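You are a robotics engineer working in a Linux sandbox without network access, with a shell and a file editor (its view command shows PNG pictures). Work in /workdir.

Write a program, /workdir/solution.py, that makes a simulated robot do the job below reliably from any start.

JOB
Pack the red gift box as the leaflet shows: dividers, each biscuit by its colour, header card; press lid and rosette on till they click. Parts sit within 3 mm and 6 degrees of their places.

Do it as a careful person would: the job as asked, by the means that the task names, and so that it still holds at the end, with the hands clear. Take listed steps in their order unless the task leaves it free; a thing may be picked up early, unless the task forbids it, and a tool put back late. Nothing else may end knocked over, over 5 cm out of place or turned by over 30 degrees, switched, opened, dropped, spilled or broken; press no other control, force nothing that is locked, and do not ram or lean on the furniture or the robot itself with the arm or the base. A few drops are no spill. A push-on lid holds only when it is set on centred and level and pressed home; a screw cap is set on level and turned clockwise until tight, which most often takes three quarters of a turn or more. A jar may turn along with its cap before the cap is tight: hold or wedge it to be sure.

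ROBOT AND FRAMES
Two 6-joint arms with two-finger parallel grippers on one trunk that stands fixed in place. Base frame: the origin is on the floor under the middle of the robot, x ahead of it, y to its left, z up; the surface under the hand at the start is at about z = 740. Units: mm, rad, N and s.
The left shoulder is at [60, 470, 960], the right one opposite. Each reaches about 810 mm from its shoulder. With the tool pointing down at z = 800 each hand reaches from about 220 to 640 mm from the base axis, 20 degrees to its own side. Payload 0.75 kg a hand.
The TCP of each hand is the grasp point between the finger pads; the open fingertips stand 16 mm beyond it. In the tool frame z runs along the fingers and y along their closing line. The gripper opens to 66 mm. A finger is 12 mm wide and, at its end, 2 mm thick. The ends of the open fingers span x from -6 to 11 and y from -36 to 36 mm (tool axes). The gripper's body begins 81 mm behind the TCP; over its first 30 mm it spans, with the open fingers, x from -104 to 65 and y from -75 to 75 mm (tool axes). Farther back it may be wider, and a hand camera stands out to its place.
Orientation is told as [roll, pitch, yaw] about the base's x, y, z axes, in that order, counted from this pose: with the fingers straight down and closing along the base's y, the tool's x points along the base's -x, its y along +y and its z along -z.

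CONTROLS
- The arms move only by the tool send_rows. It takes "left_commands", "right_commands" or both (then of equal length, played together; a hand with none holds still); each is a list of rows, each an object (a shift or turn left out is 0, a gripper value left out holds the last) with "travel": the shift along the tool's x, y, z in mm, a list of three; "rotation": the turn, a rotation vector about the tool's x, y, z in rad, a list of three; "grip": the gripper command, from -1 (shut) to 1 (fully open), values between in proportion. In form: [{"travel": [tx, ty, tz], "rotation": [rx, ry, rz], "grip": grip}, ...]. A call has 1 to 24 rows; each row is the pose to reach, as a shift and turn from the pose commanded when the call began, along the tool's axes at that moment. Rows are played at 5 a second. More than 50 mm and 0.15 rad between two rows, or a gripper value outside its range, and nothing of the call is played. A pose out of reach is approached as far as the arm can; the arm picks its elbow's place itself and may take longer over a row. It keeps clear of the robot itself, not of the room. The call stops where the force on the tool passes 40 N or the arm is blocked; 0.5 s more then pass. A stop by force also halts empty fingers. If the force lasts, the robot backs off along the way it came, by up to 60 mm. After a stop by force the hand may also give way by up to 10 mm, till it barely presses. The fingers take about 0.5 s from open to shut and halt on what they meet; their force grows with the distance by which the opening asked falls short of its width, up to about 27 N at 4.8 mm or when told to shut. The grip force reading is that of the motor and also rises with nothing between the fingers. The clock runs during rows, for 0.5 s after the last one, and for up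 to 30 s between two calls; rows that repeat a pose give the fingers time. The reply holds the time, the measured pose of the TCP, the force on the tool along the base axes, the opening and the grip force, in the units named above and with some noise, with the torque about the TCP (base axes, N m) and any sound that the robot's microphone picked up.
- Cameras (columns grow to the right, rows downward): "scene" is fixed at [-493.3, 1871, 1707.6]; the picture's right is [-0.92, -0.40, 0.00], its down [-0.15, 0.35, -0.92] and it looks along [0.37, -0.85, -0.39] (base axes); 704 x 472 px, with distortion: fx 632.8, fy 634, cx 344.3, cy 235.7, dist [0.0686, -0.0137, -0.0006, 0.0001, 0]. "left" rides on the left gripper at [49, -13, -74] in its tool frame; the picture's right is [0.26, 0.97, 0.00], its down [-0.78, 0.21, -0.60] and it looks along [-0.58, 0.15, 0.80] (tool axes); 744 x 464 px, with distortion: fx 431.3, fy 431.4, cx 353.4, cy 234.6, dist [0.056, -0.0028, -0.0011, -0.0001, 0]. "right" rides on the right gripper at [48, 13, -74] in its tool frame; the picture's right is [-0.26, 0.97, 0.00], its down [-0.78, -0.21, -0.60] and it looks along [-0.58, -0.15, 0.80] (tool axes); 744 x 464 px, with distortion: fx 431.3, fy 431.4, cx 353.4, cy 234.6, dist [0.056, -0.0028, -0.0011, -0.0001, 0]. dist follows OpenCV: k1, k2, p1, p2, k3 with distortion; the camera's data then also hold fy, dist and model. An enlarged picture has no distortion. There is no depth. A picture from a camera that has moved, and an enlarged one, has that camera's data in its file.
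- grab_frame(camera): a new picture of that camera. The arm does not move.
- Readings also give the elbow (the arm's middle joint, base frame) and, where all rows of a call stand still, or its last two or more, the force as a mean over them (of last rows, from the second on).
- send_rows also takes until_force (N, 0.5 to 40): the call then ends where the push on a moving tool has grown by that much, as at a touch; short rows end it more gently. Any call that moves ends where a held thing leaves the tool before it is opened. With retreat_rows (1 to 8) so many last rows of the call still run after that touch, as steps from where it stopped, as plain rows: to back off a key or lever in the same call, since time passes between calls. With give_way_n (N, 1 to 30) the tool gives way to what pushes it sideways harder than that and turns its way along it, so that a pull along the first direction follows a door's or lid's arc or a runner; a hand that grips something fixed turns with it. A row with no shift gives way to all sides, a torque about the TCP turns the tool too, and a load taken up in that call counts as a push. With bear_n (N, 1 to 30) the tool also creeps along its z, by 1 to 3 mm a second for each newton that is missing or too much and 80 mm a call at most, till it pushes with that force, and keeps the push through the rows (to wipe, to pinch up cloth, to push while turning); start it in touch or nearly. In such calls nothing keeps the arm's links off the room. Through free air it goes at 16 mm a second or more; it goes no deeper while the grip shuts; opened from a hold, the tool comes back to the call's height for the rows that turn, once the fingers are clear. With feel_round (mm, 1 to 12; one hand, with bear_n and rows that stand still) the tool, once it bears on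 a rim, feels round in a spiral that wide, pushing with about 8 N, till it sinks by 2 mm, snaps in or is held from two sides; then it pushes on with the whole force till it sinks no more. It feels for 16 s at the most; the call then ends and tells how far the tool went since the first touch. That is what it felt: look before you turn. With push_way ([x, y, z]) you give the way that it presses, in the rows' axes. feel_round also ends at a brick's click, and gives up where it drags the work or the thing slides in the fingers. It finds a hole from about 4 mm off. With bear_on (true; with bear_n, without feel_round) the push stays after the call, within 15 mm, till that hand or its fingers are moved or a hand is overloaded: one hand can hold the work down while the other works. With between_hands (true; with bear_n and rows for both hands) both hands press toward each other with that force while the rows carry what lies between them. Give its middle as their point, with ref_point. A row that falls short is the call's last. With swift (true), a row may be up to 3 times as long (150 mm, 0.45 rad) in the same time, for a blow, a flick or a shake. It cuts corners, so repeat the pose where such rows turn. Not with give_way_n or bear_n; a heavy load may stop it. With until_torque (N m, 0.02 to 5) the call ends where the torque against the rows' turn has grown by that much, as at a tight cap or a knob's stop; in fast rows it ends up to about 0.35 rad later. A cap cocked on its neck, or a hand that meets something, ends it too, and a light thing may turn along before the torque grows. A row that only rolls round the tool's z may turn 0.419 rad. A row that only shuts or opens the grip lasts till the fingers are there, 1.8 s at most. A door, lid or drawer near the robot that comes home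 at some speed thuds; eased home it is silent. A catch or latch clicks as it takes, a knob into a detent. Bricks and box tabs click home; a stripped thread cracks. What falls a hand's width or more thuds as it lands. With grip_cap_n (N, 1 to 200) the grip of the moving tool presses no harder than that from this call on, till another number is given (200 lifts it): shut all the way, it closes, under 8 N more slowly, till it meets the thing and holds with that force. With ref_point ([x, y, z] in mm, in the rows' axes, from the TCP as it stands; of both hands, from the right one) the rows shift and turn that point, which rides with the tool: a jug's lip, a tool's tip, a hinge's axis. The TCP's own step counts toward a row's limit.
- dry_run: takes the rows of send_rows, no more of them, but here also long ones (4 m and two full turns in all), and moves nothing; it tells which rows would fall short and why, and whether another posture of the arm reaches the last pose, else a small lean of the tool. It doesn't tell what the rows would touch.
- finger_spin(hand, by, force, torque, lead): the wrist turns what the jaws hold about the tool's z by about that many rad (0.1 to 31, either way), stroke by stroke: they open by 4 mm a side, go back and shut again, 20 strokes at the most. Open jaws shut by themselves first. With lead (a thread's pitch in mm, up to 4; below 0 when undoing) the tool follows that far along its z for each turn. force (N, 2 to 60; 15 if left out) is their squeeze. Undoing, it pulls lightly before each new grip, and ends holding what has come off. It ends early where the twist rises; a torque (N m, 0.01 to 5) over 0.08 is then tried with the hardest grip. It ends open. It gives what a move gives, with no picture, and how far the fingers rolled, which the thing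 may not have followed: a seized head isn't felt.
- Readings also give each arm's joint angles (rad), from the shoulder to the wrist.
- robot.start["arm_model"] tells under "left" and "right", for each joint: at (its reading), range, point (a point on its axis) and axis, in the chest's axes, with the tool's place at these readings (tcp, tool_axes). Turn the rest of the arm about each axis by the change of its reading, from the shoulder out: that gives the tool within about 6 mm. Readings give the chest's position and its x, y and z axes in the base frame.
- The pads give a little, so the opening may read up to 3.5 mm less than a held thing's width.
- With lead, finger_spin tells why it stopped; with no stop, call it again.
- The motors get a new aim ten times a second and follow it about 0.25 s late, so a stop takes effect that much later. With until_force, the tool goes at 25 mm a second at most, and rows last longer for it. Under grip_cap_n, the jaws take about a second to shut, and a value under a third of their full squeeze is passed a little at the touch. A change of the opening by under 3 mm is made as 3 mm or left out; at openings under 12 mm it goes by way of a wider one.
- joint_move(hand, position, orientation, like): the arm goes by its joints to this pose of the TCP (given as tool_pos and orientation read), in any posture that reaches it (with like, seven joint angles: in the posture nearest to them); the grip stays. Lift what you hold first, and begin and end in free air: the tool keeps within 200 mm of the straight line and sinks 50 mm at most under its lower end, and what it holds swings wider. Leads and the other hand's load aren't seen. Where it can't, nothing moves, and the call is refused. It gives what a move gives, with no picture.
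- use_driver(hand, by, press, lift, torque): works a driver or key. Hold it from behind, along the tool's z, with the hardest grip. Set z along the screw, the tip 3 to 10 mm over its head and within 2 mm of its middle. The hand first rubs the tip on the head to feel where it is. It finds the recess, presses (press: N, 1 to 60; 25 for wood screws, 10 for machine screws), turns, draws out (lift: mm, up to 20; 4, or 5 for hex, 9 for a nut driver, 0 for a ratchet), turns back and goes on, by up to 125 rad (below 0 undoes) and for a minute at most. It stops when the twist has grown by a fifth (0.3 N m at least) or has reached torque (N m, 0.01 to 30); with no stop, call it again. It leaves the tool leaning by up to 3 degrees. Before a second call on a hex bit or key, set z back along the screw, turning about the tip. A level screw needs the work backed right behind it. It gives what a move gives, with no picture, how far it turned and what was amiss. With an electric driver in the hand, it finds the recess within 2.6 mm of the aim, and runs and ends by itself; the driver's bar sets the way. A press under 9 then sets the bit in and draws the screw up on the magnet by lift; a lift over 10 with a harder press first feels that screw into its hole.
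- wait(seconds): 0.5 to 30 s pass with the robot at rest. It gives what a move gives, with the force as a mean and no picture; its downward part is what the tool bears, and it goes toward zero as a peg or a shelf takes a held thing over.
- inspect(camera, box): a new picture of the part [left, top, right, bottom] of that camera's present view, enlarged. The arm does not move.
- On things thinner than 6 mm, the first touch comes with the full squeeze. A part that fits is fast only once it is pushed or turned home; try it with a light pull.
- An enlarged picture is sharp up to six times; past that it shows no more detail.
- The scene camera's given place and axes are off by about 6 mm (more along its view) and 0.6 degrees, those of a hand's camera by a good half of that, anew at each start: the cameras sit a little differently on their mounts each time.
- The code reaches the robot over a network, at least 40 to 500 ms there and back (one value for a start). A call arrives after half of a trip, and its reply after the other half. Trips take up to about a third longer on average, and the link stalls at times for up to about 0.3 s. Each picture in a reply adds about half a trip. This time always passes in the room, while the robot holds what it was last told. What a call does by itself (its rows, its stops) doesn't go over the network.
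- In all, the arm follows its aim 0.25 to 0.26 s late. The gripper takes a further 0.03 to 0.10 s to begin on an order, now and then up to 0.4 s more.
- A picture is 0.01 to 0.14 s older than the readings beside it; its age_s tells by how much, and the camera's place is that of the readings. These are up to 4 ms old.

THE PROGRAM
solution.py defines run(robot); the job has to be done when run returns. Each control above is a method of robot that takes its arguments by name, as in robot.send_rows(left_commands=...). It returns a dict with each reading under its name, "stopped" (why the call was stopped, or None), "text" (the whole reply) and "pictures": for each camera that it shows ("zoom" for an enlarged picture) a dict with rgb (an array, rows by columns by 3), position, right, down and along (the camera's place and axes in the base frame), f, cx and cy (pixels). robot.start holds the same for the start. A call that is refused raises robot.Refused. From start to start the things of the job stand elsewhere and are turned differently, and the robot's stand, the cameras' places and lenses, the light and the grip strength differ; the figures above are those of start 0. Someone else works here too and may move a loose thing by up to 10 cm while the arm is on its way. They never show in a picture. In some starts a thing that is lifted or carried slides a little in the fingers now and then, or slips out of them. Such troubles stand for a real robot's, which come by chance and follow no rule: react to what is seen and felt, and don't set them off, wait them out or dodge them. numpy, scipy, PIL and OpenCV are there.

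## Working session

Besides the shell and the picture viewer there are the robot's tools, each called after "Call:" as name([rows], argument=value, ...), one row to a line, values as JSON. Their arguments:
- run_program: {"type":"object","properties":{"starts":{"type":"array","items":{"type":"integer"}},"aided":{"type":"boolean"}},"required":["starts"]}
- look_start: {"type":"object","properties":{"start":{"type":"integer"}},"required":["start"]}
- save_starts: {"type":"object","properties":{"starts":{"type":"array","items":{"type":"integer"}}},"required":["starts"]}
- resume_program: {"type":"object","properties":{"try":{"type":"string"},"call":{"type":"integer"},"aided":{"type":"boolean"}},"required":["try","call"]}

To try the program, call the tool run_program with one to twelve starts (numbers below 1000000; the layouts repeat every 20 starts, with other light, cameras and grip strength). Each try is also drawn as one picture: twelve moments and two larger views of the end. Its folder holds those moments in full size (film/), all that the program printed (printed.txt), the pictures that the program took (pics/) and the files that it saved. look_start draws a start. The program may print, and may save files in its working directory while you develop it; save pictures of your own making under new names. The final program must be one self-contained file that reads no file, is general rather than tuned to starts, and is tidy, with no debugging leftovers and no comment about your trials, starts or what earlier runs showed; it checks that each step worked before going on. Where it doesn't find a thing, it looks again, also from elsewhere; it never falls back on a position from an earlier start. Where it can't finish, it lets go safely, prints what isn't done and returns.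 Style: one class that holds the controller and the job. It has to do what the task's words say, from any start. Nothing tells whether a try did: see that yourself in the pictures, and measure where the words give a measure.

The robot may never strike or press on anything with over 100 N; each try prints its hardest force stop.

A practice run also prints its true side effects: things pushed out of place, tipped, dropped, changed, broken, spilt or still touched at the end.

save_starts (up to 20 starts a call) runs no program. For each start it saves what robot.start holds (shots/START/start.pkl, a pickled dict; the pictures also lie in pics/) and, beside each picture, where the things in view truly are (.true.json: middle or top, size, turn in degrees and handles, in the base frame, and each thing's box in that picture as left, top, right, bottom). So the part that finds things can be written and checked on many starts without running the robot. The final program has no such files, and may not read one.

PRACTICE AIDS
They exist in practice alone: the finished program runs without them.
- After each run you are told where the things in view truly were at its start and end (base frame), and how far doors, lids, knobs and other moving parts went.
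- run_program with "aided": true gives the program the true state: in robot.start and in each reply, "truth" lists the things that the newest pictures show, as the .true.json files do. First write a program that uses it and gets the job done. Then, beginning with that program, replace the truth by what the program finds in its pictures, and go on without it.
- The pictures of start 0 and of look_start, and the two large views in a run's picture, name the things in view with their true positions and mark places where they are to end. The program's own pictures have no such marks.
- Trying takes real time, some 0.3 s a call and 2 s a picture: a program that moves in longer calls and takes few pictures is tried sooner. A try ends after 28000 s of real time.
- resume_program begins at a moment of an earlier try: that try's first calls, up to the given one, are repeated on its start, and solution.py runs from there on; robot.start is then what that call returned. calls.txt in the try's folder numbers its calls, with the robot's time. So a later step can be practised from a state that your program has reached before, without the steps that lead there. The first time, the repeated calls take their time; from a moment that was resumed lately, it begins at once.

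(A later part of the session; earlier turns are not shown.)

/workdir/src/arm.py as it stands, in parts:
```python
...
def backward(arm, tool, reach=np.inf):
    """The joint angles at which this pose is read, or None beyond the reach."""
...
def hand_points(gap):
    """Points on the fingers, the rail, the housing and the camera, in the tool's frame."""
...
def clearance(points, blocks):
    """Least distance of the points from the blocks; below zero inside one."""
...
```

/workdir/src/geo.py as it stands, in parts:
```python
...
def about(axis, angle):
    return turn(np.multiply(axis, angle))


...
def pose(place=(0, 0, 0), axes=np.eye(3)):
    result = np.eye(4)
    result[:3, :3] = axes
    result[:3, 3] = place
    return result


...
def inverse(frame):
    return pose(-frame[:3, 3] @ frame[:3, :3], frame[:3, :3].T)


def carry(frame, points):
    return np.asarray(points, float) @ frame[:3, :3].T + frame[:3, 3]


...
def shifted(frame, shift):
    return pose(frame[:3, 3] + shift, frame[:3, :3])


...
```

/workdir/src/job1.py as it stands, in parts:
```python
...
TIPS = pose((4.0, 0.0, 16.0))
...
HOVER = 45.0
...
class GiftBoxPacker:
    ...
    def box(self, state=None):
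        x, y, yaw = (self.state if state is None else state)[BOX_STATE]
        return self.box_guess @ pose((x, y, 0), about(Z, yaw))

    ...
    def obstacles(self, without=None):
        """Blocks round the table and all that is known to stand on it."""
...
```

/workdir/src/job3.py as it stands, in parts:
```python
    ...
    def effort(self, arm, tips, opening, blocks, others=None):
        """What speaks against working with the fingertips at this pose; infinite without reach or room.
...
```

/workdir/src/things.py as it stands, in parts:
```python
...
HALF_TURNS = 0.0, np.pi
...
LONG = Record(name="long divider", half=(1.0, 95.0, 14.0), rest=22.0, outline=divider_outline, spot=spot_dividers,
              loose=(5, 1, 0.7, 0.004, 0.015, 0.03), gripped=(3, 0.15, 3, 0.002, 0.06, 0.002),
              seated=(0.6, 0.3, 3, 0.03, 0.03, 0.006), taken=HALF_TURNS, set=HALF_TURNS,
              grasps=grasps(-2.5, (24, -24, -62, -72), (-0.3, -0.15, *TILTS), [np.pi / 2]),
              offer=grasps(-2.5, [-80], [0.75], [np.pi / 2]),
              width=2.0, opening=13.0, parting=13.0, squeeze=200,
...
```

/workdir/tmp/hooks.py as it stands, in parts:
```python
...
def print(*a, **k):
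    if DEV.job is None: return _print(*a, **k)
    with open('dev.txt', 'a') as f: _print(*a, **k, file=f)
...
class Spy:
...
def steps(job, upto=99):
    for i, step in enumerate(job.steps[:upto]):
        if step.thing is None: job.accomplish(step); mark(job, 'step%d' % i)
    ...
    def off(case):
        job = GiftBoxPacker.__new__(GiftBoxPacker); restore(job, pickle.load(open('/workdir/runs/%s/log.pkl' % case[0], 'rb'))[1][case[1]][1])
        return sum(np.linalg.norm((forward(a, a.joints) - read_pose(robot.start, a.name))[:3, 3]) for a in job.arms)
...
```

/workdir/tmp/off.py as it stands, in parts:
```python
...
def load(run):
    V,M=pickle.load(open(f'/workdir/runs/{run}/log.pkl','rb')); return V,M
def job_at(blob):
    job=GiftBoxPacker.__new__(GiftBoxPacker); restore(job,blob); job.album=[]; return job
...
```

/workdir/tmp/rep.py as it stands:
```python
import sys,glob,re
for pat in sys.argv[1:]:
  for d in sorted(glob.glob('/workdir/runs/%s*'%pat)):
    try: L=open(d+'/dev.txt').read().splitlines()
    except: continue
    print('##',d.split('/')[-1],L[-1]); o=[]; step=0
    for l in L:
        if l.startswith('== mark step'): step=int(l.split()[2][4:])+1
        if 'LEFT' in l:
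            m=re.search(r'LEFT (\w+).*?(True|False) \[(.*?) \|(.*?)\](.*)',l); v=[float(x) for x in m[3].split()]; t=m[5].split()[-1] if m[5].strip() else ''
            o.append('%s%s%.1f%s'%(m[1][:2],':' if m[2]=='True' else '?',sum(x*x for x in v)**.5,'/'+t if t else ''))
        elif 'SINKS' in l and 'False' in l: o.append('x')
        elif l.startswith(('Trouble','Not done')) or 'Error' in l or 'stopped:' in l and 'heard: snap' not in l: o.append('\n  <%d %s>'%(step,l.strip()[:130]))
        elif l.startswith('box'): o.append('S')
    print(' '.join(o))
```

Call:
run_program(starts=[38,28,33,46,30,25], aided=true)

```text
start 38: the program ran to its end; ended at 763 s after 388 calls; force stops 0; side effects: none; picture: runs/036_start38/film.png
truly, at the start (base frame, mm): long divider middle [464.0, -250.0, 762.0], turned -90.0 degrees; long divider middle [496.0, -250.0, 762.0], turned -90.0 degrees; short divider middle [368.0, -250.0, 762.0], turned -90.0 degrees; short divider middle [400.0, -250.0, 762.0], turned -90.0 degrees; short divider middle [432.0, -250.0, 762.0], turned -90.0 degrees; iced biscuit middle [483.0, 343.0, 752.0], turned -128.0 degrees; iced biscuit middle [441.0, 201.0, 752.0], turned -33.0 degrees; iced biscuit middle [427.0, 266.0, 752.0], turned -16.0 degrees; iced biscuit middle [405.0, 400.0, 752.0], turned 45.0 degrees; iced biscuit middle [496.0, 280.0, 752.0], turned 37.0 degrees; iced biscuit middle [471.0, 408.0, 752.0], turned 174.0 degrees; iced biscuit middle [417.0, 331.0, 752.0], turned -35.0 degrees; iced biscuit middle [559.0, 289.0, 752.0], turned -82.0 degrees; iced biscuit middle [550.0, 353.0, 752.0], turned 138.0 degrees; iced biscuit middle [504.0, 210.0, 752.0], turned -103.0 degrees; iced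 biscuit middle [570.0, 222.0, 752.0], turned -110.0 degrees
truly, at the end (base frame, mm): long divider middle [464.0, -250.0, 762.0], turned -90.0 degrees; long divider middle [496.0, -250.0, 762.0], turned -90.0 degrees; short divider middle [368.0, -250.0, 762.0], turned -90.0 degrees; short divider middle [400.0, -250.0, 762.0], turned -90.0 degrees; short divider middle [432.0, -250.0, 762.0], turned -90.0 degrees; iced biscuit middle [483.0, 343.0, 752.0], turned -128.0 degrees; iced biscuit middle [441.0, 201.0, 752.0], turned -33.0 degrees; iced biscuit middle [427.0, 266.0, 752.0], turned -16.0 degrees; iced biscuit middle [405.0, 400.0, 752.0], turned 45.0 degrees; iced biscuit middle [496.0, 280.0, 752.0], turned 37.0 degrees; iced biscuit middle [471.0, 408.0, 752.0], turned 174.0 degrees; iced biscuit middle [417.0, 331.0, 752.0], turned -35.0 degrees; iced biscuit middle [559.0, 289.0, 752.0], turned -82.0 degrees; iced biscuit middle [550.0, 353.0, 752.0], turned 138.0 degrees; iced biscuit middle [504.0, 210.0, 752.0], turned -103.0 degrees; iced biscuit middle [570.0, 222.0, 752.0], turned -110.0 degrees

start 28: the program ran to its end; ended at 1601 s after 852 calls; force stops 0; side effects: none; picture: runs/036_start28/film.png
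truly, at the start (base frame, mm): long divider middle [414.0, -250.0, 762.0], turned -90.0 degrees; long divider middle [446.0, -250.0, 762.0], turned -90.0 degrees; short divider middle [318.0, -250.0, 762.0], turned -90.0 degrees; short divider middle [350.0, -250.0, 762.0], turned -90.0 degrees; short divider middle [382.0, -250.0, 762.0], turned -90.0 degrees; iced biscuit middle [432.0, 318.0, 752.0], turned -150.0 degrees; iced biscuit middle [339.0, 203.0, 752.0], turned -55.0 degrees; iced biscuit middle [352.0, 267.0, 752.0], turned -38.0 degrees; iced biscuit middle [382.0, 400.0, 752.0], turned 23.0 degrees; iced biscuit middle [420.0, 254.0, 752.0], turned 15.0 degrees; iced biscuit middle [446.0, 382.0, 752.0], turned 151.0 degrees; iced biscuit middle [367.0, 332.0, 752.0], turned -57.0 degrees; iced biscuit middle [482.0, 239.0, 752.0], turned -104.0 degrees; iced biscuit middle [498.0, 301.0, 752.0], turned 115.0 degrees; iced biscuit middle [401.0, 186.0, 752.0], turned -125.0 degrees; iced biscuit middle [467.0, 172.0, 752.0], turned -133.0 degrees
truly, at the end (base frame, mm): long divider middle [467.0, -4.0, 758.0], turned -90.0 degrees; long divider middle [515.0, -4.0, 758.0], turned -90.0 degrees; short divider middle [491.0, 43.0, 758.0], turned -180.0 degrees; short divider middle [491.0, -5.0, 758.0], turned -180.0 degrees; short divider middle [491.0, -53.0, 758.0], turned -180.0 degrees; iced biscuit middle [443.0, 66.0, 752.0], turned -165.0 degrees; iced biscuit middle [443.0, 18.0, 752.0], turned -56.0 degrees; iced biscuit middle [540.0, 68.0, 752.0], turned -24.0 degrees; iced biscuit middle [539.0, 19.0, 752.0], turned 97.0 degrees; iced biscuit middle [492.0, 67.0, 752.0], turned 0.0 degrees; iced biscuit middle [443.0, -30.0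, 752.0], turned 121.0 degrees; iced biscuit middle [490.0, -29.0, 752.0], turned 32.0 degrees; iced biscuit middle [492.0, -75.0, 752.0], turned -169.0 degrees; iced biscuit middle [491.0, 19.0, 752.0], turned 100.0 degrees; iced biscuit middle [443.0, -77.0, 752.0], turned -110.0 degrees; iced biscuit middle [540.0, -28.0, 752.0], turned -133.0 degrees

start 33: the program ran to its end; ended at 1510 s after 774 calls; force stops 0; side effects: none; picture: runs/036_start33/film.png
truly, at the start (base frame, mm): long divider middle [364.0, -200.0, 762.0], turned -90.0 degrees; long divider middle [396.0, -200.0, 762.0], turned -90.0 degrees; short divider middle [268.0, -200.0, 762.0], turned -90.0 degrees; short divider middle [300.0, -200.0, 762.0], turned -90.0 degrees; short divider middle [332.0, -200.0, 762.0], turned -90.0 degrees; iced biscuit middle [404.0, 415.0, 752.0], turned -140.0 degrees; iced biscuit middle [333.0, 285.0, 752.0], turned -45.0 degrees; iced biscuit middle [333.0, 351.0, 752.0], turned -28.0 degrees; iced biscuit middle [339.0, 487.0, 752.0], turned 33.0 degrees; iced biscuit middle [403.0, 351.0, 752.0], turned 25.0 degrees; iced biscuit middle [405.0, 481.0, 752.0], turned 162.0 degrees; iced biscuit middle [337.0, 417.0, 752.0], turned -47.0 degrees; iced biscuit middle [467.0, 347.0, 752.0], turned -94.0 degrees; iced biscuit middle [471.0, 411.0, 752.0], turned 126.0 degrees; iced biscuit middle [396.0, 280.0, 752.0], turned -114.0 degrees; iced biscuit middle [464.0, 278.0, 752.0], turned -122.0 degrees
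truly, at the end (base frame, mm): long divider middle [418.0, 43.0, 758.0], turned -90.0 degrees; long divider middle [466.0, 43.0, 758.0], turned -90.0 degrees; short divider middle [442.0, -5.0, 758.0], turned -180.0 degrees; short divider middle [442.0, 91.0, 758.0], turned 180.0 degrees; short divider middle [442.0, 43.0, 758.0], turned -180.0 degrees; iced biscuit middle [395.0, 115.0, 752.0], turned -170.0 degrees; iced biscuit middle [394.0, 66.0, 752.0], turned -60.0 degrees; iced biscuit middle [393.0, 19.0, 752.0], turned -43.0 degrees; iced biscuit middle [442.0, 19.0, 752.0], turned -11.0 degrees; iced biscuit middle [442.0, 116.0, 752.0], turned -4.0 degrees; iced biscuit middle [441.0, 67.0, 752.0], turned 117.0 degrees; iced biscuit middle [490.0, 67.0, 752.0], turned -81.0 degrees; iced biscuit middle [442.0, -30.0, 752.0], turned -123.0 degrees; iced biscuit middle [490.0, 116.0, 752.0], turned 96.0 degrees; iced biscuit middle [395.0, -30.0, 752.0], turned -129.0 degrees; iced biscuit middle [489.0, 20.0, 752.0], turned -138.0 degrees

start 46: the program ran to its end; ended at 2164 s after 1285 calls; force stops 1, the hardest at 40 N; side effects: none; picture: runs/036_start46/film.png
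truly, at the start (base frame, mm): long divider middle [464.0, -300.0, 762.0], turned -90.0 degrees; long divider middle [496.0, -300.0, 762.0], turned -90.0 degrees; short divider middle [368.0, -300.0, 762.0], turned -90.0 degrees; short divider middle [400.0, -300.0, 762.0], turned -90.0 degrees; short divider middle [432.0, -300.0, 762.0], turned -90.0 degrees; iced biscuit middle [472.0, 256.0, 752.0], turned -147.0 degrees; iced biscuit middle [386.0, 135.0, 752.0], turned -52.0 degrees; iced biscuit middle [394.0, 200.0, 752.0], turned -35.0 degrees; iced biscuit middle [416.0, 335.0, 752.0], turned 27.0 degrees; iced biscuit middle [463.0, 191.0, 752.0], turned 18.0 degrees; iced biscuit middle [481.0, 321.0, 752.0], turned 155.0 degrees; iced biscuit middle [406.0, 266.0, 752.0], turned -54.0 degrees; iced biscuit middle [526.0, 180.0, 752.0], turned -101.0 degrees; iced biscuit middle [538.0, 244.0, 752.0], turned 119.0 degrees; iced biscuit middle [448.0, 123.0, 752.0], turned -121.0 degrees; iced biscuit middle [515.0, 112.0, 752.0], turned -129.0 degrees
truly, at the end (base frame, mm): long divider middle [516.0, -57.0, 758.0], turned -90.0 degrees; long divider middle [564.0, -57.0, 758.0], turned -90.0 degrees; short divider middle [540.0, -9.0, 758.0], turned 0.0 degrees; short divider middle [540.0, -56.0, 758.0], turned -180.0 degrees; short divider middle [540.0, -105.0, 758.0], turned -180.0 degrees; iced biscuit middle [492.0, 16.0, 752.0], turned -161.0 degrees; iced biscuit middle [590.0, -129.0, 752.0], turned -60.0 degrees; iced biscuit middle [590.0, 17.0, 752.0], turned 55.0 degrees; iced biscuit middle [589.0, -32.0, 752.0], turned 117.0 degrees; iced biscuit middle [541.0, 14.0, 752.0], turned 18.0 degrees; iced biscuit middle [542.0,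 -32.0, 752.0], turned -129.0 degrees; iced biscuit middle [542.0, -79.0, 752.0], turned 27.0 degrees; iced biscuit middle [591.0, -78.0, 752.0], turned -41.0 degrees; iced biscuit middle [492.0, -81.0, 752.0], turned 165.0 degrees; iced biscuit middle [493.0, -128.0, 752.0], turned 120.0 degrees; iced biscuit middle [541.0, -128.0, 752.0], turned -148.0 degrees

start 30: the program ran to its end; ended at 1849 s after 940 calls; force stops 0; side effects: none; picture: runs/036_start30/film.png
truly, at the start (base frame, mm): long divider middle [364.0, -400.0, 762.0], turned -90.0 degrees; long divider middle [396.0, -400.0, 762.0], turned -90.0 degrees; short divider middle [268.0, -400.0, 762.0], turned -90.0 degrees; short divider middle [300.0, -400.0, 762.0], turned -90.0 degrees; short divider middle [332.0, -400.0, 762.0], turned -90.0 degrees; iced biscuit middle [420.0, 199.0, 752.0], turned -127.0 degrees; iced biscuit middle [380.0, 56.0, 752.0], turned -32.0 degrees; iced biscuit middle [366.0, 120.0, 752.0], turned -15.0 degrees; iced biscuit middle [341.0, 254.0, 752.0], turned 46.0 degrees; iced biscuit middle [434.0, 135.0, 752.0], turned 38.0 degrees; iced biscuit middle [407.0, 263.0, 752.0], turned 175.0 degrees; iced biscuit middle [355.0, 185.0, 752.0], turned -34.0 degrees; iced biscuit middle [497.0, 146.0, 752.0], turned -81.0 degrees; iced biscuit middle [487.0, 210.0, 752.0], turned 139.0 degrees; iced biscuit middle [443.0, 65.0, 752.0], turned -101.0 degrees; iced biscuit middle [510.0, 78.0, 752.0], turned -109.0 degrees
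truly, at the end (base frame, mm): long divider middle [419.0, -156.0, 758.0], turned -90.0 degrees; long divider middle [467.0, -156.0, 758.0], turned -90.0 degrees; short divider middle [443.0, -203.0, 758.0], turned -180.0 degrees; short divider middle [442.0, -107.0, 758.0], turned -180.0 degrees; short divider middle [443.0, -155.0, 758.0], turned -180.0 degrees; iced biscuit middle [444.0, -227.0, 752.0], turned -172.0 degrees; iced biscuit middle [394.0, -131.0, 752.0], turned -47.0 degrees; iced biscuit middle [394.0, -180.0, 752.0], turned -29.0 degrees; iced biscuit middle [443.0, -179.0, 752.0], turned 1.0 degrees; iced biscuit middle [444.0, -83.0, 752.0], turned 38.0 degrees; iced biscuit middle [443.0, -132.0, 752.0], turned 130.0 degrees; iced biscuit middle [491.0, -130.0, 752.0], turned -62.0 degrees; iced biscuit middle [395.0, -84.0, 752.0], turned -95.0 degrees; iced biscuit middle [490.0, -84.0, 752.0], turned 93.0 degrees; iced biscuit middle [395.0, -228.0, 752.0], turned -27.0 degrees; iced biscuit middle [492.0, -178.0, 752.0], turned -139.0 degrees

start 25: the program ran to its end; ended at 1846 s after 963 calls; force stops 0; side effects: none; picture: runs/036_start25/film.png
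truly, at the start (base frame, mm): long divider middle [364.0, -350.0, 762.0], turned -90.0 degrees; long divider middle [396.0, -350.0, 762.0], turned -90.0 degrees; short divider middle [268.0, -350.0, 762.0], turned -90.0 degrees; short divider middle [300.0, -350.0, 762.0], turned -90.0 degrees; short divider middle [332.0, -350.0, 762.0], turned -90.0 degrees; iced biscuit middle [404.0, 256.0, 752.0], turned -142.0 degrees; iced biscuit middle [329.0, 129.0, 752.0], turned -47.0 degrees; iced biscuit middle [332.0, 194.0, 752.0], turned -30.0 degrees; iced biscuit middle [342.0, 330.0, 752.0], turned 31.0 degrees; iced biscuit middle [401.0, 191.0, 752.0], turned 23.0 degrees; iced biscuit middle [408.0, 322.0, 752.0], turned 160.0 degrees; iced biscuit middle [338.0, 260.0, 752.0], turned -49.0 degrees; iced biscuit middle [465.0, 186.0, 752.0], turned -96.0 degrees; iced biscuit middle [472.0, 250.0, 752.0], turned 124.0 degrees; iced biscuit middle [392.0, 121.0, 752.0], turned -116.0 degrees; iced biscuit middle [460.0, 117.0, 752.0], turned -124.0 degrees
truly, at the end (base frame, mm): long divider middle [467.0, -105.0, 758.0], turned -90.0 degrees; long divider middle [419.0, -105.0, 758.0], turned -90.0 degrees; short divider middle [443.0, -152.0, 758.0], turned 180.0 degrees; short divider middle [443.0, -57.0, 758.0], turned 180.0 degrees; short divider middle [444.0, -104.0, 758.0], turned -180.0 degrees; iced biscuit middle [396.0, -33.0, 752.0], turned -156.0 degrees; iced biscuit middle [395.0, -81.0, 752.0], turned -61.0 degrees; iced biscuit middle [492.0, -31.0, 752.0], turned -120.0 degrees; iced biscuit middle [396.0, -176.0, 752.0], turned -14.0 degrees; iced biscuit middle [492.0, -176.0, 752.0], turned -23.0 degrees; iced biscuit middle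 [396.0, -129.0, 752.0], turned 100.0 degrees; iced biscuit middle [445.0, -128.0, 752.0], turned -94.0 degrees; iced biscuit middle [444.0, -175.0, 752.0], turned -141.0 degrees; iced biscuit middle [443.0, -81.0, 752.0], turned 94.0 degrees; iced biscuit middle [492.0, -81.0, 752.0], turned -131.0 degrees; iced biscuit middle [492.0, -128.0, 752.0], turned -139.0 degrees
```

```bash
cd /workdir; python tmp/rep.py 036
```

```text
## 036_start25 calls 963 views 293 cpu 184
S S S lo:0.6 S S lo:1.1 sh:2.5/0.3 sh:1.8/0.1 sh:0.9/0.5 br:0.9/0.9 pi:0.4/0.9 gr:0.3/0.6 wh:0.4/1.5 pi:0.9/47.3 gr:1.4/0.7 wh:0.6/1.2 br:1.9/1.0 gr:1.3/1.5 wh:0.3/0.4 br:1.0/0.4 pi:0.5/0.4 ca:0.6 li:0.8 ro:1.7 ro:1.4
## 036_start28 calls 852 views 233 cpu 104
S lo:0.4 lo:0.4 sh:0.4/0.1 sh:1.5/0.6 sh:0.3/0.3 br:1.3/1.2 pi:1.9/1.5 gr:1.5/1.3 wh:1.9/0.5 pi:1.0/0.5 gr:0.9/0.1 wh:1.4/1.3 br:1.2/1.9 gr:0.6/0.6 wh:0.9/0.6 br:0.8/0.4 pi:2.1/46.6 ca:1.6 li:0.4 ro:1.8 ro:1.4
## 036_start30 calls 940 views 284 cpu 173
S S S lo:0.2 lo:0.5 sh:0.9/0.7 sh:0.9/0.1 S 
  <4 Trouble: the short divider is not where it was> S sh:0.1/0.6 br:1.2/1.3 pi:0.3/0.2 gr:0.0/0.3 wh:0.7/0.7 pi:1.3/1.6 gr:0.8/1.1 wh:0.7/0.4 br:1.1/1.1 gr:1.6/1.2 wh:3.5/0.9 br:1.6/1.6 pi:0.6/48.9 ca:0.7 li:0.9 ro:1.5 ro:2.9
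## 036_start33 calls 774 views 250 cpu 89
S lo:0.1 lo:1.3 x sh:0.8/0.1 sh:2.1/0.8 sh:0.4/0.1 br:0.3/0.9 pi:1.3/1.5 gr:0.7/1.0 wh:1.7/1.7 pi:0.7/1.0 gr:1.1/1.0 wh:1.0/0.0 br:1.8/1.5 gr:0.6/1.3 wh:1.8/0.3 br:1.4/1.3 pi:1.3/49.3 x ca:0.8 li:0.8 x ro:2.3 ro:0.9
## 036_start38 calls 388 views 169 cpu 110
S S S S S S S S S S S 
  <0 Trouble: no long divider could be brought to its place> 
  <0 Not done: long divider, long divider, short divider, short divider, short divider, brown biscuit, pink biscuit, green biscuit, whi>
## 036_start46 calls 1285 views 397 cpu 171
S lo:0.3 lo:0.6 sh:2.2/0.8 sh:1.8/0.8 sh:0.2/0.2 br:0.5/0.3 pi:1.8/48.0 gr:0.7/1.0 wh:3.1/0.1 pi:1.6/2.0 gr:1.3/0.0 S S S S S wh:0.7/1.1 br:1.3/0.2 gr:1.7/1.4 wh:1.4/0.0 S S S br:1.3/1.5 pi:1.3/2.1 ca:1.3 li:0.8 x x x 
  <19 Trouble: the right arm cannot reach along its way> 
  <19 Trouble: the right arm cannot reach its goal> 
  <19 call 1188 send_rows stopped: None | right hand out of reach, approached as far as the arm can: row 5 (row 5: joint 2 at its end (1> 
  <19 Trouble: the right arm cannot reach its goal> x x ro:1.4 ro:2.8
```

```bash
cd /workdir; ls runs/036_start46/film | head -20; python - <<'E'
import cv2,numpy as np
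im=cv2.imread('runs/036_start46/film.png'); print(im.shape)
E
for s in 25 30 46 38; do echo "## $s"; grep -A1 "^box" runs/036_start$s/dev.txt | grep -v "^--" | cut -c1-420 | head -8; done
```

```text
00_0s.png
01_54s.png
02_123s.png
03_193s.png
04_314s.png
05_492s.png
06_748s.png
07_925s.png
08_1141s.png
09_1404s.png
10_1822s.png
11_2164s.png
(1000, 1280, 3)
## 25
box [ 443.58 -101.66] leaflet [136.1  113.48] -3
short(399 -324 0) short(366 -325 2) short(335 -349 0) lid(580 -466 52) roset(290 -482 0) card(274 -100 0) pink(478 320 0) brown(405 258 0) brown(466 189 0) pink(330 132 0) brown(462 118 0) green(474 252 0) green(333 196 0) pink(402 194 0) green(409 324 0) white(339 268 0) white(394 129 0) white(343 333 0)
box [ 444.14 -101.94] leaflet [135.72 113.55] -3
short(399 -322 0) short(368 -326 0) short(335 -350 0) lid(581 -464 53) roset(290 -481 0) card(275 -101 0) brown(467 189 0) pink(479 320 0) brown(461 120 0) brown(404 260 0) green(410 326 0) pink(402 195 0) pink(330 132 0) green(473 254 0) green(333 198 0) white(338 267 0) white(342 334 0) white(393 128 0)
box [ 444.35 -101.93] leaflet [135.5  113.56] -3
long (367 -346 0) short(335 -338 0) short(399 -332 0) lid(581 -466 53) roset(289 -481 0) brown(404 258 0) green(409 324 0) brown(467 188 0) brown(463 117 0) pink(478 318 0) green(334 195 0) pink(331 129 0) pink(403 194 0) green(473 250 0) white(343 332 0) white(340 262 0) white(395 123 0) card(275 -101 0)
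box [ 442.93 -102.25] leaflet [136.78 114.04] -3
long (467 -102 0) short(272 -349 0) lid(582 -464 52) roset(290 -482 0) card(285 -103 0) brown(467 188 0) brown(463 120 0) brown(404 258 0) pink(479 318 0) pink(331 134 0) green(410 326 0) pink(403 195 0) green(473 252 0) green(334 196 0) white(344 333 0) white(394 128 0) white(340 262 0) short(335 -338 0) short(399 -332 0)
## 30
box [ 441.57 -154.55] leaflet [155.34  31.97] -0
long (397 -399 0) long (365 -400 0) short(334 -400 0) lid(570 -514 7) roset(290 -248 0) card(273 -156 0) brown(419 200 0) pink(475 276 0) green(409 264 0) brown(499 146 0) green(488 210 0) green(367 120 0) pink(434 136 0) brown(509 80 0) pink(380 60 0) white(355 186 0) white(340 256 0) white(443 70 0)
box [ 441.24 -154.31] leaflet [155.69  31.58] -0
long (366 -399 0) long (396 -400 0) lid(570 -514 6) roset(290 -248 0) card(282 -156 0) brown(420 200 0) pink(475 276 0) brown(511 78 0) pink(435 136 0) brown(498 147 0) green(487 212 0) green(408 266 0) pink(379 58 0) white(354 188 0) green(366 123 0) white(340 256 0) white(444 64 0) short(334 -400 0)
box [ 441.2  -154.24] leaflet [155.72  31.56] -0
long (396 -399 2) long (364 -399 0) short(301 -394 0) short(333 -400 0) lid(569 -514 7) roset(289 -248 0) card(275 -152 0) brown(421 198 0) green(409 262 0) brown(499 146 0) pink(475 276 0) pink(436 134 0) green(367 120 0) pink(380 57 0) green(488 208 0) brown(509 81 0) white(343 254 0) white(358 184 0) white(443 69 0)
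box [ 440.62 -154.65] leaflet [156.29  32.  ] -0
long (465 -155 0) long (417 -155 0) short(440 -107 -90) short(441 -155 -90) short(270 -398 0) lid(571 -511 7) roset(291 -248 0) card(283 -155 0) brown(498 147 0) brown(420 198 0) pink(435 136 0) pink(474 276 0) green(487 212 0) pink(381 58 0) green(408 264 0) brown(511 80 0) white(355 186 0) green(367 123 0) white(444 70 0) white(340 256 0)
## 46
box [538.48 -56.97] leaflet [118.69 112.6 ] 0
long (492 -302 0) long (460 -301 0) short(398 -302 0) short(366 -301 0) short(429 -302 0) lid(636 -332 -22) roset(389 -446 0) card(370 -56 0) brown(469 254 0) green(393 198 0) brown(525 180 0) pink(384 134 0) green(481 320 0) brown(513 111 0) pink(549 308 0) pink(462 192 0) green(538 242 0) white(403 261 0) white(417 330 0) white(445 124 0)
box [539.25 -58.1 ] leaflet [117.88 113.78] 0
long (563 -58 0) long (515 -58 0) short(539 -58 -90) short(539 -10 -90) short(539 -106 -90) brown(491 14 -45) green(539 -35 -45) pink(491 -36 -45) pink(539 12 -45) green(491 -83 -45) white(492 -127 -45) lid(638 -332 -22) roset(389 -446 0) card(372 -55 0) brown(514 110 0) pink(385 135 0) brown(526 177 0) green(394 200 0) white(415 334 0) white(408 264 0)
box [539.25 -58.24] leaflet [117.87 113.92] 0
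long (563 -58 0) long (515 -58 0) short(539 -58 -90) short(539 -10 -90) short(539 -106 -90) brown(491 13 -45) green(539 -35 -45) pink(491 -36 -45) pink(539 12 -45) green(491 -83 -45) white(492 -127 -45) lid(637 -332 -22) roset(389 -446 0) card(381 -55 0) brown(526 177 0) brown(514 110 0) pink(385 132 0) green(393 198 0) white(417 333 0) white(405 261 0)
box [539.18 -58.23] leaflet [117.88 113.99] 0
long (563 -58 0) long (515 -58 0) short(539 -58 -90) short(539 -10 -90) short(539 -106 -90) brown(491 13 -45) green(539 -35 -45) pink(491 -36 -45) pink(539 12 -45) green(491 -83 -45) white(492 -127 -45) lid(637 -330 -22) roset(389 -446 0) card(382 -57 0) brown(526 178 0) brown(514 111 0) pink(385 136 0) green(393 201 0) white(415 336 0) white(405 267 0)
## 38
box [539.41  -9.56] leaflet [147.65  22.93] 0
long (460 -253 0) long (491 -254 0) short(366 -248 0) short(395 -252 0) short(427 -254 0) lid(666 -376 -20) roset(426 -420 0) card(371 -7 0) brown(483 340 0) green(474 405 0) pink(543 416 0) brown(559 285 0) green(427 261 0) brown(571 216 0) pink(441 196 0) pink(496 274 0) green(553 350 0) white(405 399 0) white(420 327 0) white(504 204 0)
box [539.49  -9.61] leaflet [147.57  22.94] 0
long (461 -252 -1) long (492 -253 -1) short(364 -250 0) short(429 -253 0) lid(666 -376 -19) roset(426 -420 0) card(380 -9 0) brown(483 339 0) pink(541 416 0) brown(559 285 0) green(552 350 0) green(474 405 0) brown(570 216 0) pink(441 200 0) pink(496 274 0) green(427 264 0) white(406 396 0) white(417 330 0) white(502 210 0) short(395 -252 0)
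box [539.63  -9.61] leaflet [147.44  22.93] 0
long (491 -253 0) long (460 -252 0) short(397 -253 0) short(366 -253 0) short(427 -254 0) lid(668 -376 -20) roset(427 -420 0) card(380 -10 0) brown(483 339 0) brown(559 284 0) brown(570 216 0) green(472 404 0) pink(541 414 0) pink(439 196 0) green(427 261 0) pink(496 273 0) green(552 348 0) white(420 327 0) white(405 396 0) white(502 202 0)
box [539.62  -9.64] leaflet [147.45  22.98] 0
long (461 -252 0) long (494 -253 0) short(398 -252 -1) short(365 -253 0) lid(666 -374 -20) roset(427 -420 0) card(380 -7 0) brown(483 339 0) brown(572 216 0) pink(441 198 0) green(473 405 0) pink(542 416 0) green(552 350 0) brown(561 285 0) pink(497 276 0) white(405 399 0) green(429 262 0) white(417 330 0) white(504 204 0) short(427 -254 0)
```

View /workdir/runs/036_start46/film.png

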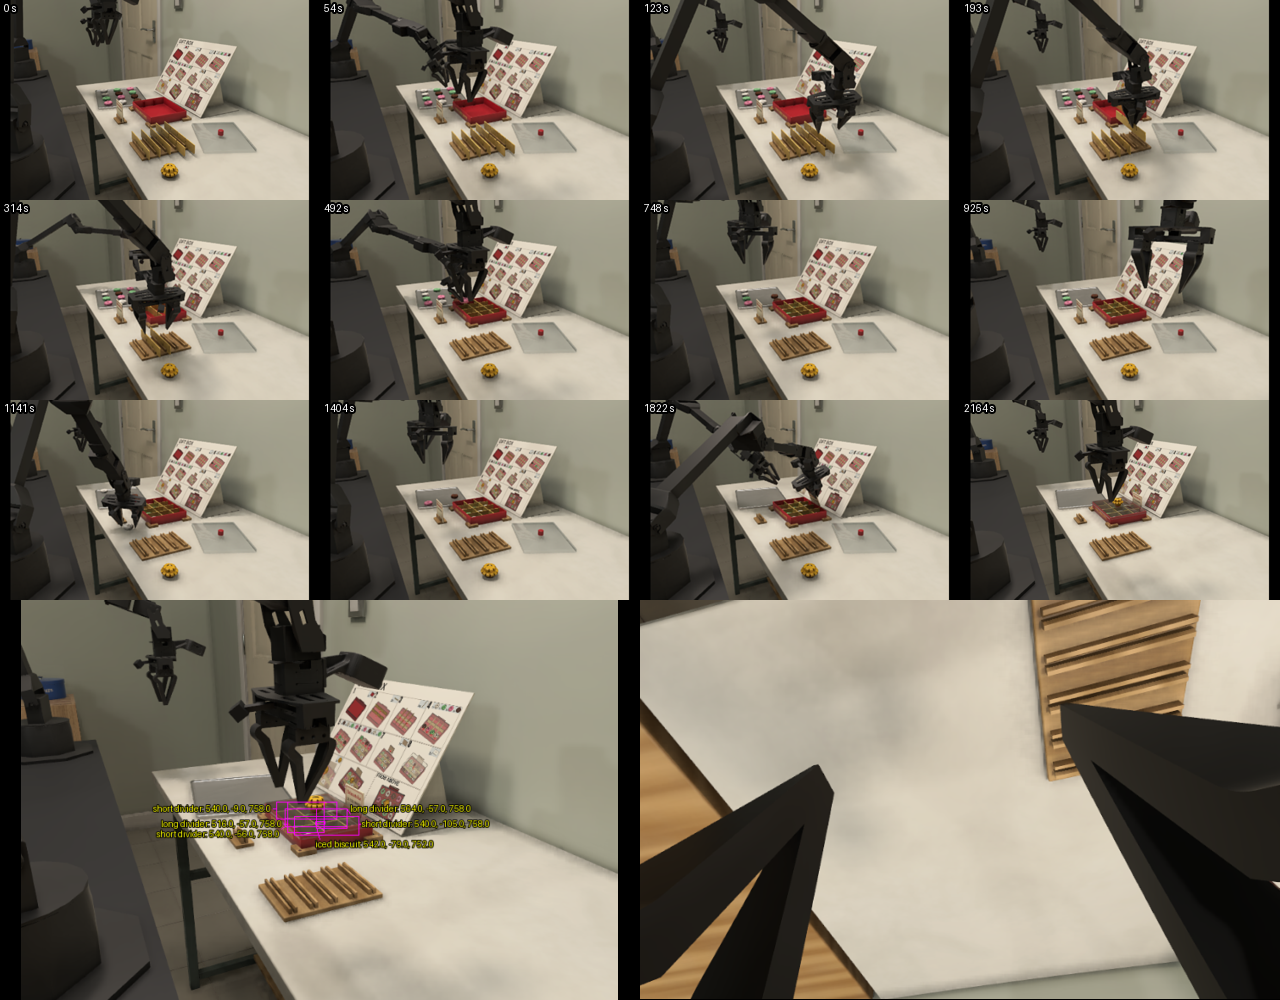

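```bash
cd /workdir; cat > tmp/p4.py <<'E'
exec(open('tmp/off.py').read())
V,M=load('036_start38'); job=job_at(M['surveyed'][1])
print(job.state[job.right.offsets],job.state[job.right.shift],job.state[job.left.offsets],job.state[job.left.shift],job.right.limits.T)
def why(arm,tips,opening,blocks):
    tool=tips@inverse(TIPS); o=[]
    for rise in (0,HOVER):
        t=shifted(tool,rise*Z); read=shifted(t,-job.state[arm.shift]); q=backward(arm,read)-job.state[arm.offsets]
        l=inverse(arm.base)@read; o.append('%d %s'%(np.linalg.norm(l[:3,3]-arm.hand*l[:3,2]),q[[1,3,4,5]]))
    return ' '.join(o)+' room %.1f'%clearance(carry(tool,hand_points(opening)),blocks)
step=job.steps[0]; blocks=job.obstacles()
for arm in job.arms:
  for g,c in LONG.grasps:
    if g[1,3]<-30 and g[0,2]**2+g[1,2]**2>0.15:
        f=min((job.box()@step.place@pose(axes=about(Z,y))@g for y in HALF_TURNS),key=lambda f:-arm.side*f[1,3])
        print(arm.name,g[1,3],'%.2f'%np.arccos(-g[2,2]),'%.1f'%job.effort(arm,f,13,blocks),why(arm,f,13,blocks))
E
python tmp/p4.py; grep -n "PICK\|^box" runs/036_start46/dev.txt | cut -c1-150
```

```text
[ 0.    0.   -0.   -0.01  0.   -0.  ] [-4.8  -3.25 -1.81] [ 0.02  0.   -0.   -0.08  0.03  0.05] [ 4.86  3.72 -0.39] [[-3.05 -1.82  0.03 -3.05 -1.83 -3.05]
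 [ 3.05  1.22  3.11  3.05  2.2   3.05]]
left -62.0 0.45 inf 599 [ 1.24 -0.33  1.15  1.05] 600 [ 1.18 -0.31  1.24  1.01] room 5.4
left -62.0 0.60 inf 584 [ 1.15 -0.53  0.99  1.24] 584 [ 1.07 -0.5   1.05  1.19] room -0.1
left -62.0 0.75 inf 573 [ 1.12 -0.76  0.91  1.45] 571 [ 1.04 -0.72  0.96  1.39] room -0.9
left -72.0 0.45 inf 593 [ 1.19 -0.34  1.11  1.08] 594 [ 1.12 -0.32  1.19  1.05] room 0.8
left -72.0 0.60 inf 579 [ 1.12 -0.54  0.97  1.27] 579 [ 1.04 -0.52  1.04  1.22] room -1.0
left -72.0 0.75 inf 568 [ 1.1  -0.77  0.91  1.49] 566 [ 1.01 -0.73  0.95  1.42] room -0.8
right -62.0 0.45 inf 595 [ 1.2   0.43  1.15 -1.14] 596 [ 1.14  0.42  1.23 -1.11] room 5.4
right -62.0 0.60 inf 581 [ 1.13  0.63  1.01 -1.33] 581 [ 1.05  0.61  1.08 -1.28] room -0.1
right -62.0 0.75 inf 570 [ 1.11  0.86  0.95 -1.54] 568 [ 1.02  0.82  1.   -1.47] room -0.9
right -72.0 0.45 inf 590 [ 1.16  0.44  1.12 -1.18] 591 [ 1.09  0.43  1.2  -1.14] room 0.8
right -72.0 0.60 inf 576 [ 1.1   0.64  1.   -1.36] 576 [ 1.02  0.62  1.06 -1.31] room -1.0
right -72.0 0.75 inf 565 [ 1.09  0.87  0.94 -1.57] 564 [ 1.    0.83  0.99 -1.5 ] room -0.8
14:box [538.48 -56.97] leaflet [118.69 112.6 ] 0
17:PICK long divider None right cost 4.2 at [ 491.72 -301.5 ]  to [24.  0. 18.] offset -62.0 tilt 0.30 call 67 view 29
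44:PICK long divider None right cost 2.6 at [ 460.22 -300.75]  to [-24.   0.  18.] offset -24.0 tilt 0.15 call 103 view 42
71:PICK short divider None right cost 4.7 at [ 365.72 -300.75]  to [-0. 48. 18.] offset -40.0 tilt 0.45 call 141 view 55
98:PICK short divider None right cost 2.9 at [ 397.97 -302.25]  to [ 0.  0. 18.] offset -45.0 tilt 0.15 call 183 view 68
125:PICK short divider None right cost 2.2 at [ 428.72 -301.5 ]  to [  0. -48.  18.] offset -45.0 tilt 0.15 call 218 view 81
152:PICK biscuit brown left cost 2.3 at [469.22 253.5 ]  to [-48.  72.  12.] offset 0.0 tilt 0.30 call 258 view 94
169:PICK biscuit pink left cost 2.8 at [548.72 307.5 ]  to [-48.  24.  12.] offset 0.0 tilt 0.45 call 285 view 101
186:PICK biscuit green left cost 5.2 at [538.22 241.5 ]  to [-48. -24.  12.] offset 0.0 tilt 0.60 call 315 view 110
203:PICK biscuit white right cost 8.0 at [445.22 124.5 ]  to [-48. -72.  12.] offset 0.0 tilt 0.75 call 348 view 119
220:PICK biscuit pink left cost 2.9 at [461.72 192.  ]  to [ 0. 72. 12.] offset 0.0 tilt 0.45 call 381 view 126
237:PICK biscuit green left cost 4.4 at [481.22 319.5 ]  to [ 0. 24. 12.] offset 0.0 tilt 0.60 call 424 view 135
254:box [539.25 -58.1 ] leaflet [117.88 113.78] 0
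256:box [539.25 -58.24] leaflet [117.87 113.92] 0
258:box [539.18 -58.23] leaflet [117.88 113.99] 0
260:box [539.19 -58.24] leaflet [117.88 113.99] 0
262:box [539.24 -58.22] leaflet [117.84 113.94] 0
264:PICK biscuit white left cost 6.1 at [406.22 261.  ]  to [-153.08  -77.7     8.  ] offset 0.0 tilt 0.60 call 648 view 224
275:PICK biscuit white right cost 2.1 at [ 386.37 -136.32]  to [  0. -24.  12.] offset 0.0 tilt 0.30 call 668 view 225
292:PICK biscuit brown left cost 5.2 at [514.22 109.5 ]  to [-140.84  -77.81    8.  ] offset 0.0 tilt 0.60 call 706 view 234
303:PICK biscuit brown right cost 2.2 at [ 398.6  -136.05]  to [  0. -72.  12.] offset 0.0 tilt 0.15 call 725 view 235
323:PICK biscuit green left cost 4.9 at [394.22 198.  ]  to [48. 72. 12.] offset 0.0 tilt 0.60 call 766 view 244
340:PICK biscuit white left cost 5.7 at [416.72 330.  ]  to [48. 24. 12.] offset 0.0 tilt 0.75 call 799 view 253
357:box [539.49 -58.15] leaflet [117.66 113.8 ] 0
359:box [539.58 -58.4 ] leaflet [117.54 114.08] 0
361:box [539.51 -58.52] leaflet [117.55 114.27] 0
363:PICK biscuit brown left cost 7.0 at [526.61 178.5 ]  to [-129.08  -89.43    8.  ] offset 0.0 tilt 0.75 call 946 view 310
374:PICK biscuit brown right cost 3.0 at [ 410.5  -148.08]  to [ 48. -24.  12.] offset 0.0 tilt 0.45 call 962 view 311
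391:PICK biscuit pink right cost 4.0 at [385.61 136.5 ]  to [ 48. -72.  12.] offset 0.0 tilt 0.60 call 990 view 318
436:PICK card None right cost 8.1 at [381.11 -55.5 ]  to [74.97  0.   36.76] offset -22.0 tilt 0.30 call 1036 view 329
458:PICK lid None right cost 2.0 at [ 637.46 -331.95]  to [ 0.   0.  37.5] offset 0.0 tilt 0.45 call 1072 view 339
479:PICK rosette None right cost 2.7 at [ 389.36 -445.5 ]  to [ 0.  0. 53.] offset 0.0 tilt 0.30 call 1115 view 348
527:PICK rosette None right cost 9.2 at [ 389.36 -445.5 ]  to [ 0.  0. 53.] offset 0.0 tilt 0.45 call 1204 view 373
```

```bash
cd /workdir; sed -n '479,560p' runs/036_start46/dev.txt | grep -v "settle . True" | cut -c1-180
```

```text
PICK rosette None right cost 2.7 at [ 389.36 -445.5 ]  to [ 0.  0. 53.] offset 0.0 tilt 0.30 call 1115 view 348
   sight True v348 52/51 rest 0/0 s0 104% in box [-152.0 -389.3 13.1 | -0.0 -0.3 -14.7] 
   slide True [-2.0 -0.4 -1.5 | -0.1 0.5 -0.0] [ 0.  0. -2.] gap 59.6 call 1120
   slide True [-0.5 -0.8 -2.2 | -0.2 0.3 -0.1] [ 3. -0. -2.] gap 59.6 call 1122
   slide True [0.2 0.6 0.8 | -0.0 0.0 0.0] [-3. -2. -1.] gap 42.8 call 1126
   slide True [0.0 -0.7 -3.6 | 0.0 0.1 -0.1] [16. 12. -0.] gap 42.8 call 1129
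   sight True v349 74/103 rest 287/762 s8 70% in box [0.2 -0.8 73.2 | -0.1 0.7 45.0] in hand [0.5 0.1 0.3 | 0.0 0.7 0.0]
   slide True [-1.5 -0.7 -7.8 | -0.2 0.2 -0.0] [19. 16. -2.] gap 42.8 call 1132
   sight True v351 66/96 rest 268/746 s16 64% in box [-0.5 0.1 68.9 | 0.5 0.6 45.1] in hand [0.3 0.4 1.2 | -0.8 1.1 0.1]
   slide True [0.2 1.9 6.2 | 0.3 -0.3 0.2] [-4. -3. -2.] gap 42.0 call 1136
   sight True v353 54/87 rest 262/668 s14 52% in box [2.7 2.9 60.0 | 0.3 -0.3 44.9] in hand [-0.7 -0.0 -0.6 | -0.8 1.2 0.1]
   SINKS -1 False height 7.2
   slide True [-0.5 -0.1 -1.6 | -0.0 -0.0 -0.1] [ 4.  3. -1.] gap 42.0 call 1139
   sight True v355 65/93 rest 476/724 s23 65% in box [4.3 3.8 84.8 | 0.1 -3.2 44.8] in hand [-1.6 -0.4 -1.3 | 0.5 -1.5 0.0]
   slide True [-0.3 -0.4 2.7 | 0.1 -0.3 0.1] [ 8.  7. -1.] gap 42.0 call 1142
   sight True v357 67/93 rest 473/702 s9 65% in box [-0.4 0.8 71.9 | 0.8 -3.0 44.8] in hand [-2.5 -0.0 -0.3 | 1.1 -4.2 -0.0]
   slide True [3.4 2.9 17.0 | 0.9 -1.3 -0.1] [10.  8. 12.] gap 42.0 call 1148
   sight True v359 71/98 rest 490/746 s24 68% in box [0.3 0.2 69.6 | 1.0 -3.3 44.7] in hand [-2.5 0.1 -0.5 | 1.1 -6.2 -0.0]
   SINKS -1 False height 18.0
   slide True [-0.7 1.7 1.6 | 0.2 -0.4 0.1] [5. 5. 0.] gap 42.0 call 1151
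   sight True v361 77/99 rest 504/765 s4 78% in box [-0.9 1.7 96.4 | 0.2 -2.6 44.7] in hand [-2.0 -0.0 -0.9 | 1.5 -5.0 -0.1]
   slide True [0.9 0.5 3.4 | 0.4 -0.3 0.1] [-15. -13.  -2.] gap 42.0 call 1154
   sight True v363 66/93 rest 444/713 s28 71% in box [1.5 2.7 73.0 | 0.1 0.4 45.2] in hand [-2.5 0.9 1.5 | 1.2 -4.5 -0.1]
   slide True [4.3 4.0 15.4 | 1.0 -1.3 0.1] [5. 5. 8.] gap 42.0 call 1163
   sight False v365 60/94 rest 454/685 s74 56% in box [4.6 4.2 67.4 | 0.4 -1.6 45.1] in hand [-2.5 0.9 1.5 | 1.2 -4.5 -0.1]
   SINKS -1 False height 15.2
   slide True [1.5 1.0 7.4 | 0.5 -0.7 0.1] [-3. -2.  0.] gap 42.0 call 1166
   sight True v367 88/113 rest 489/781 s14 76% in box [7.3 5.5 100.7 | 0.9 -4.7 45.0] in hand [-2.4 -0.4 -0.7 | 1.9 -6.8 -0.1]
   slide True [2.2 0.7 -1.5 | 0.3 -0.2 0.0] [18. 14.  2.] gap 42.0 call 1169
   sight True v369 54/85 rest 439/681 s9 63% in box [0.1 0.6 69.7 | 0.1 -1.7 44.5] in hand [-2.3 0.1 -1.8 | 2.5 -8.5 -0.1]
   settle 7 False [3.6 1.9 10.3 | 1.1 -1.6 0.1]
Trouble: the right arm cannot reach along its way
Trouble: the right arm cannot reach its goal
   call 1188 send_rows stopped: None | right hand out of reach, approached as far as the arm can: row 5 (row 5: joint 2 at its end (1 is at the shoulder); short by 6.0 mm and 0.0 r
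Trouble: the right arm cannot reach its goal
   slide True [1.8 -0.6 0.0 | 0.1 -0.3 -0.1] [ 7. -1. -1.] gap 42.0 call 1194
   slide True [0.9 -0.4 0.7 | 0.0 -0.2 -0.1] [ 2. -0. -1.] gap 42.0 call 1196
   slide True [-1.2 -0.6 0.3 | 0.2 -0.1 -0.0] [-7. -0. -1.] gap 60.0 call 1198
PICK rosette None right cost 9.2 at [ 389.36 -445.5 ]  to [ 0.  0. 53.] offset 0.0 tilt 0.45 call 1204 view 373
   sight True v373 43/56 rest 0/0 s5 63% in box [-158.9 -384.6 13.4 | -0.2 -0.2 -104.7] 
   slide True [1.0 1.4 0.2 | -0.0 -0.1 0.1] [ 7.  2. -2.] gap 60.0 call 1210
   slide True [1.4 0.4 -0.1 | 0.3 -0.3 0.1] [ 3.  2. -0.] gap 60.0 call 1212
   slide True [-0.7 -0.5 -0.6 | 0.1 0.1 -0.2] [-2. -0. -3.] gap 41.8 call 1217
   slide True [-0.7 0.7 5.0 | 0.3 -0.1 0.2] [8. 6. 1.] gap 41.8 call 1221
   sight True v374 90/127 rest 450/782 s14 68% in box [-0.8 1.0 80.8 | 1.0 -0.2 45.2] in hand [0.5 -0.0 3.5 | -0.6 -0.4 0.1]
   slide True [-0.4 -0.7 0.9 | -0.2 0.0 0.2] [-11. -10.  -1.] gap 41.8 call 1224
   sight True v376 87/114 rest 418/754 s5 70% in box [-0.3 -0.8 71.8 | -0.1 0.2 45.3] in hand [0.4 0.2 3.8 | -0.7 -0.4 0.1]
   slide True [1.5 1.9 11.3 | 0.7 -0.7 -0.0] [-5. -2.  6.] gap 41.8 call 1228
   sight True v378 81/103 rest 415/675 s10 74% in box [0.9 1.3 63.1 | -0.0 0.6 45.1] in hand [0.4 0.2 4.3 | -0.8 1.0 0.1]
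   SINKS -1 False height 10.4
   slide True [-0.2 -0.6 -4.5 | -0.2 0.3 0.1] [ 4.  4. -2.] gap 41.8 call 1231
   sight True v380 76/112 rest 434/729 s16 61% in box [1.0 1.4 84.2 | -0.5 3.3 45.3] in hand [0.8 0.2 4.0 | -1.4 3.1 0.2]
   slide True [1.1 0.9 -4.2 | -0.1 0.1 -0.2] [ 5.  5. -2.] gap 41.8 call 1234
   sight True v382 77/110 rest 395/722 s11 68% in box [-0.0 -0.9 70.4 | 0.7 0.5 45.4] in hand [0.6 0.3 4.7 | -2.2 2.6 0.3]
   slide True [1.9 2.3 10.5 | 0.9 -0.9 0.2] [1. 2. 3.] gap 41.8 call 1243
   sight True v384 84/107 rest 400/691 s8 77% in box [1.4 1.4 62.8 | -0.3 1.0 45.3] in hand [0.7 -0.0 4.8 | -2.2 4.9 0.4]
   SINKS -1 False height 10.3
   slide True [-1.1 -1.1 -2.0 | -0.3 0.2 0.0] [-4. -3. -1.] gap 41.8 call 1246
   sight True v386 87/116 rest 473/769 s27 76% in box [1.1 1.8 86.7 | -1.4 3.4 44.8] in hand [1.1 0.4 4.2 | -2.2 6.9 0.4]
   slide True [-0.4 0.4 -2.0 | -0.1 -0.1 0.1] [10.  8. -2.] gap 41.8 call 1249
   sight True v388 89/114 rest 388/725 s12 79% in box [-0.5 -0.1 68.6 | 0.1 -0.7 45.2] in hand [0.7 0.1 4.7 | -2.2 6.2 0.4]
   slide True [0.8 1.3 2.1 | 0.4 -0.3 0.0] [-0.  0. -1.] gap 41.8 call 1258
   sight True v390 79/102 rest 395/730 s6 78% in box [-0.0 0.7 54.1 | 1.4 -2.3 45.3] in hand [0.8 0.2 4.9 | -2.3 4.3 0.4]
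   SINKS -1 True height 2.2
```

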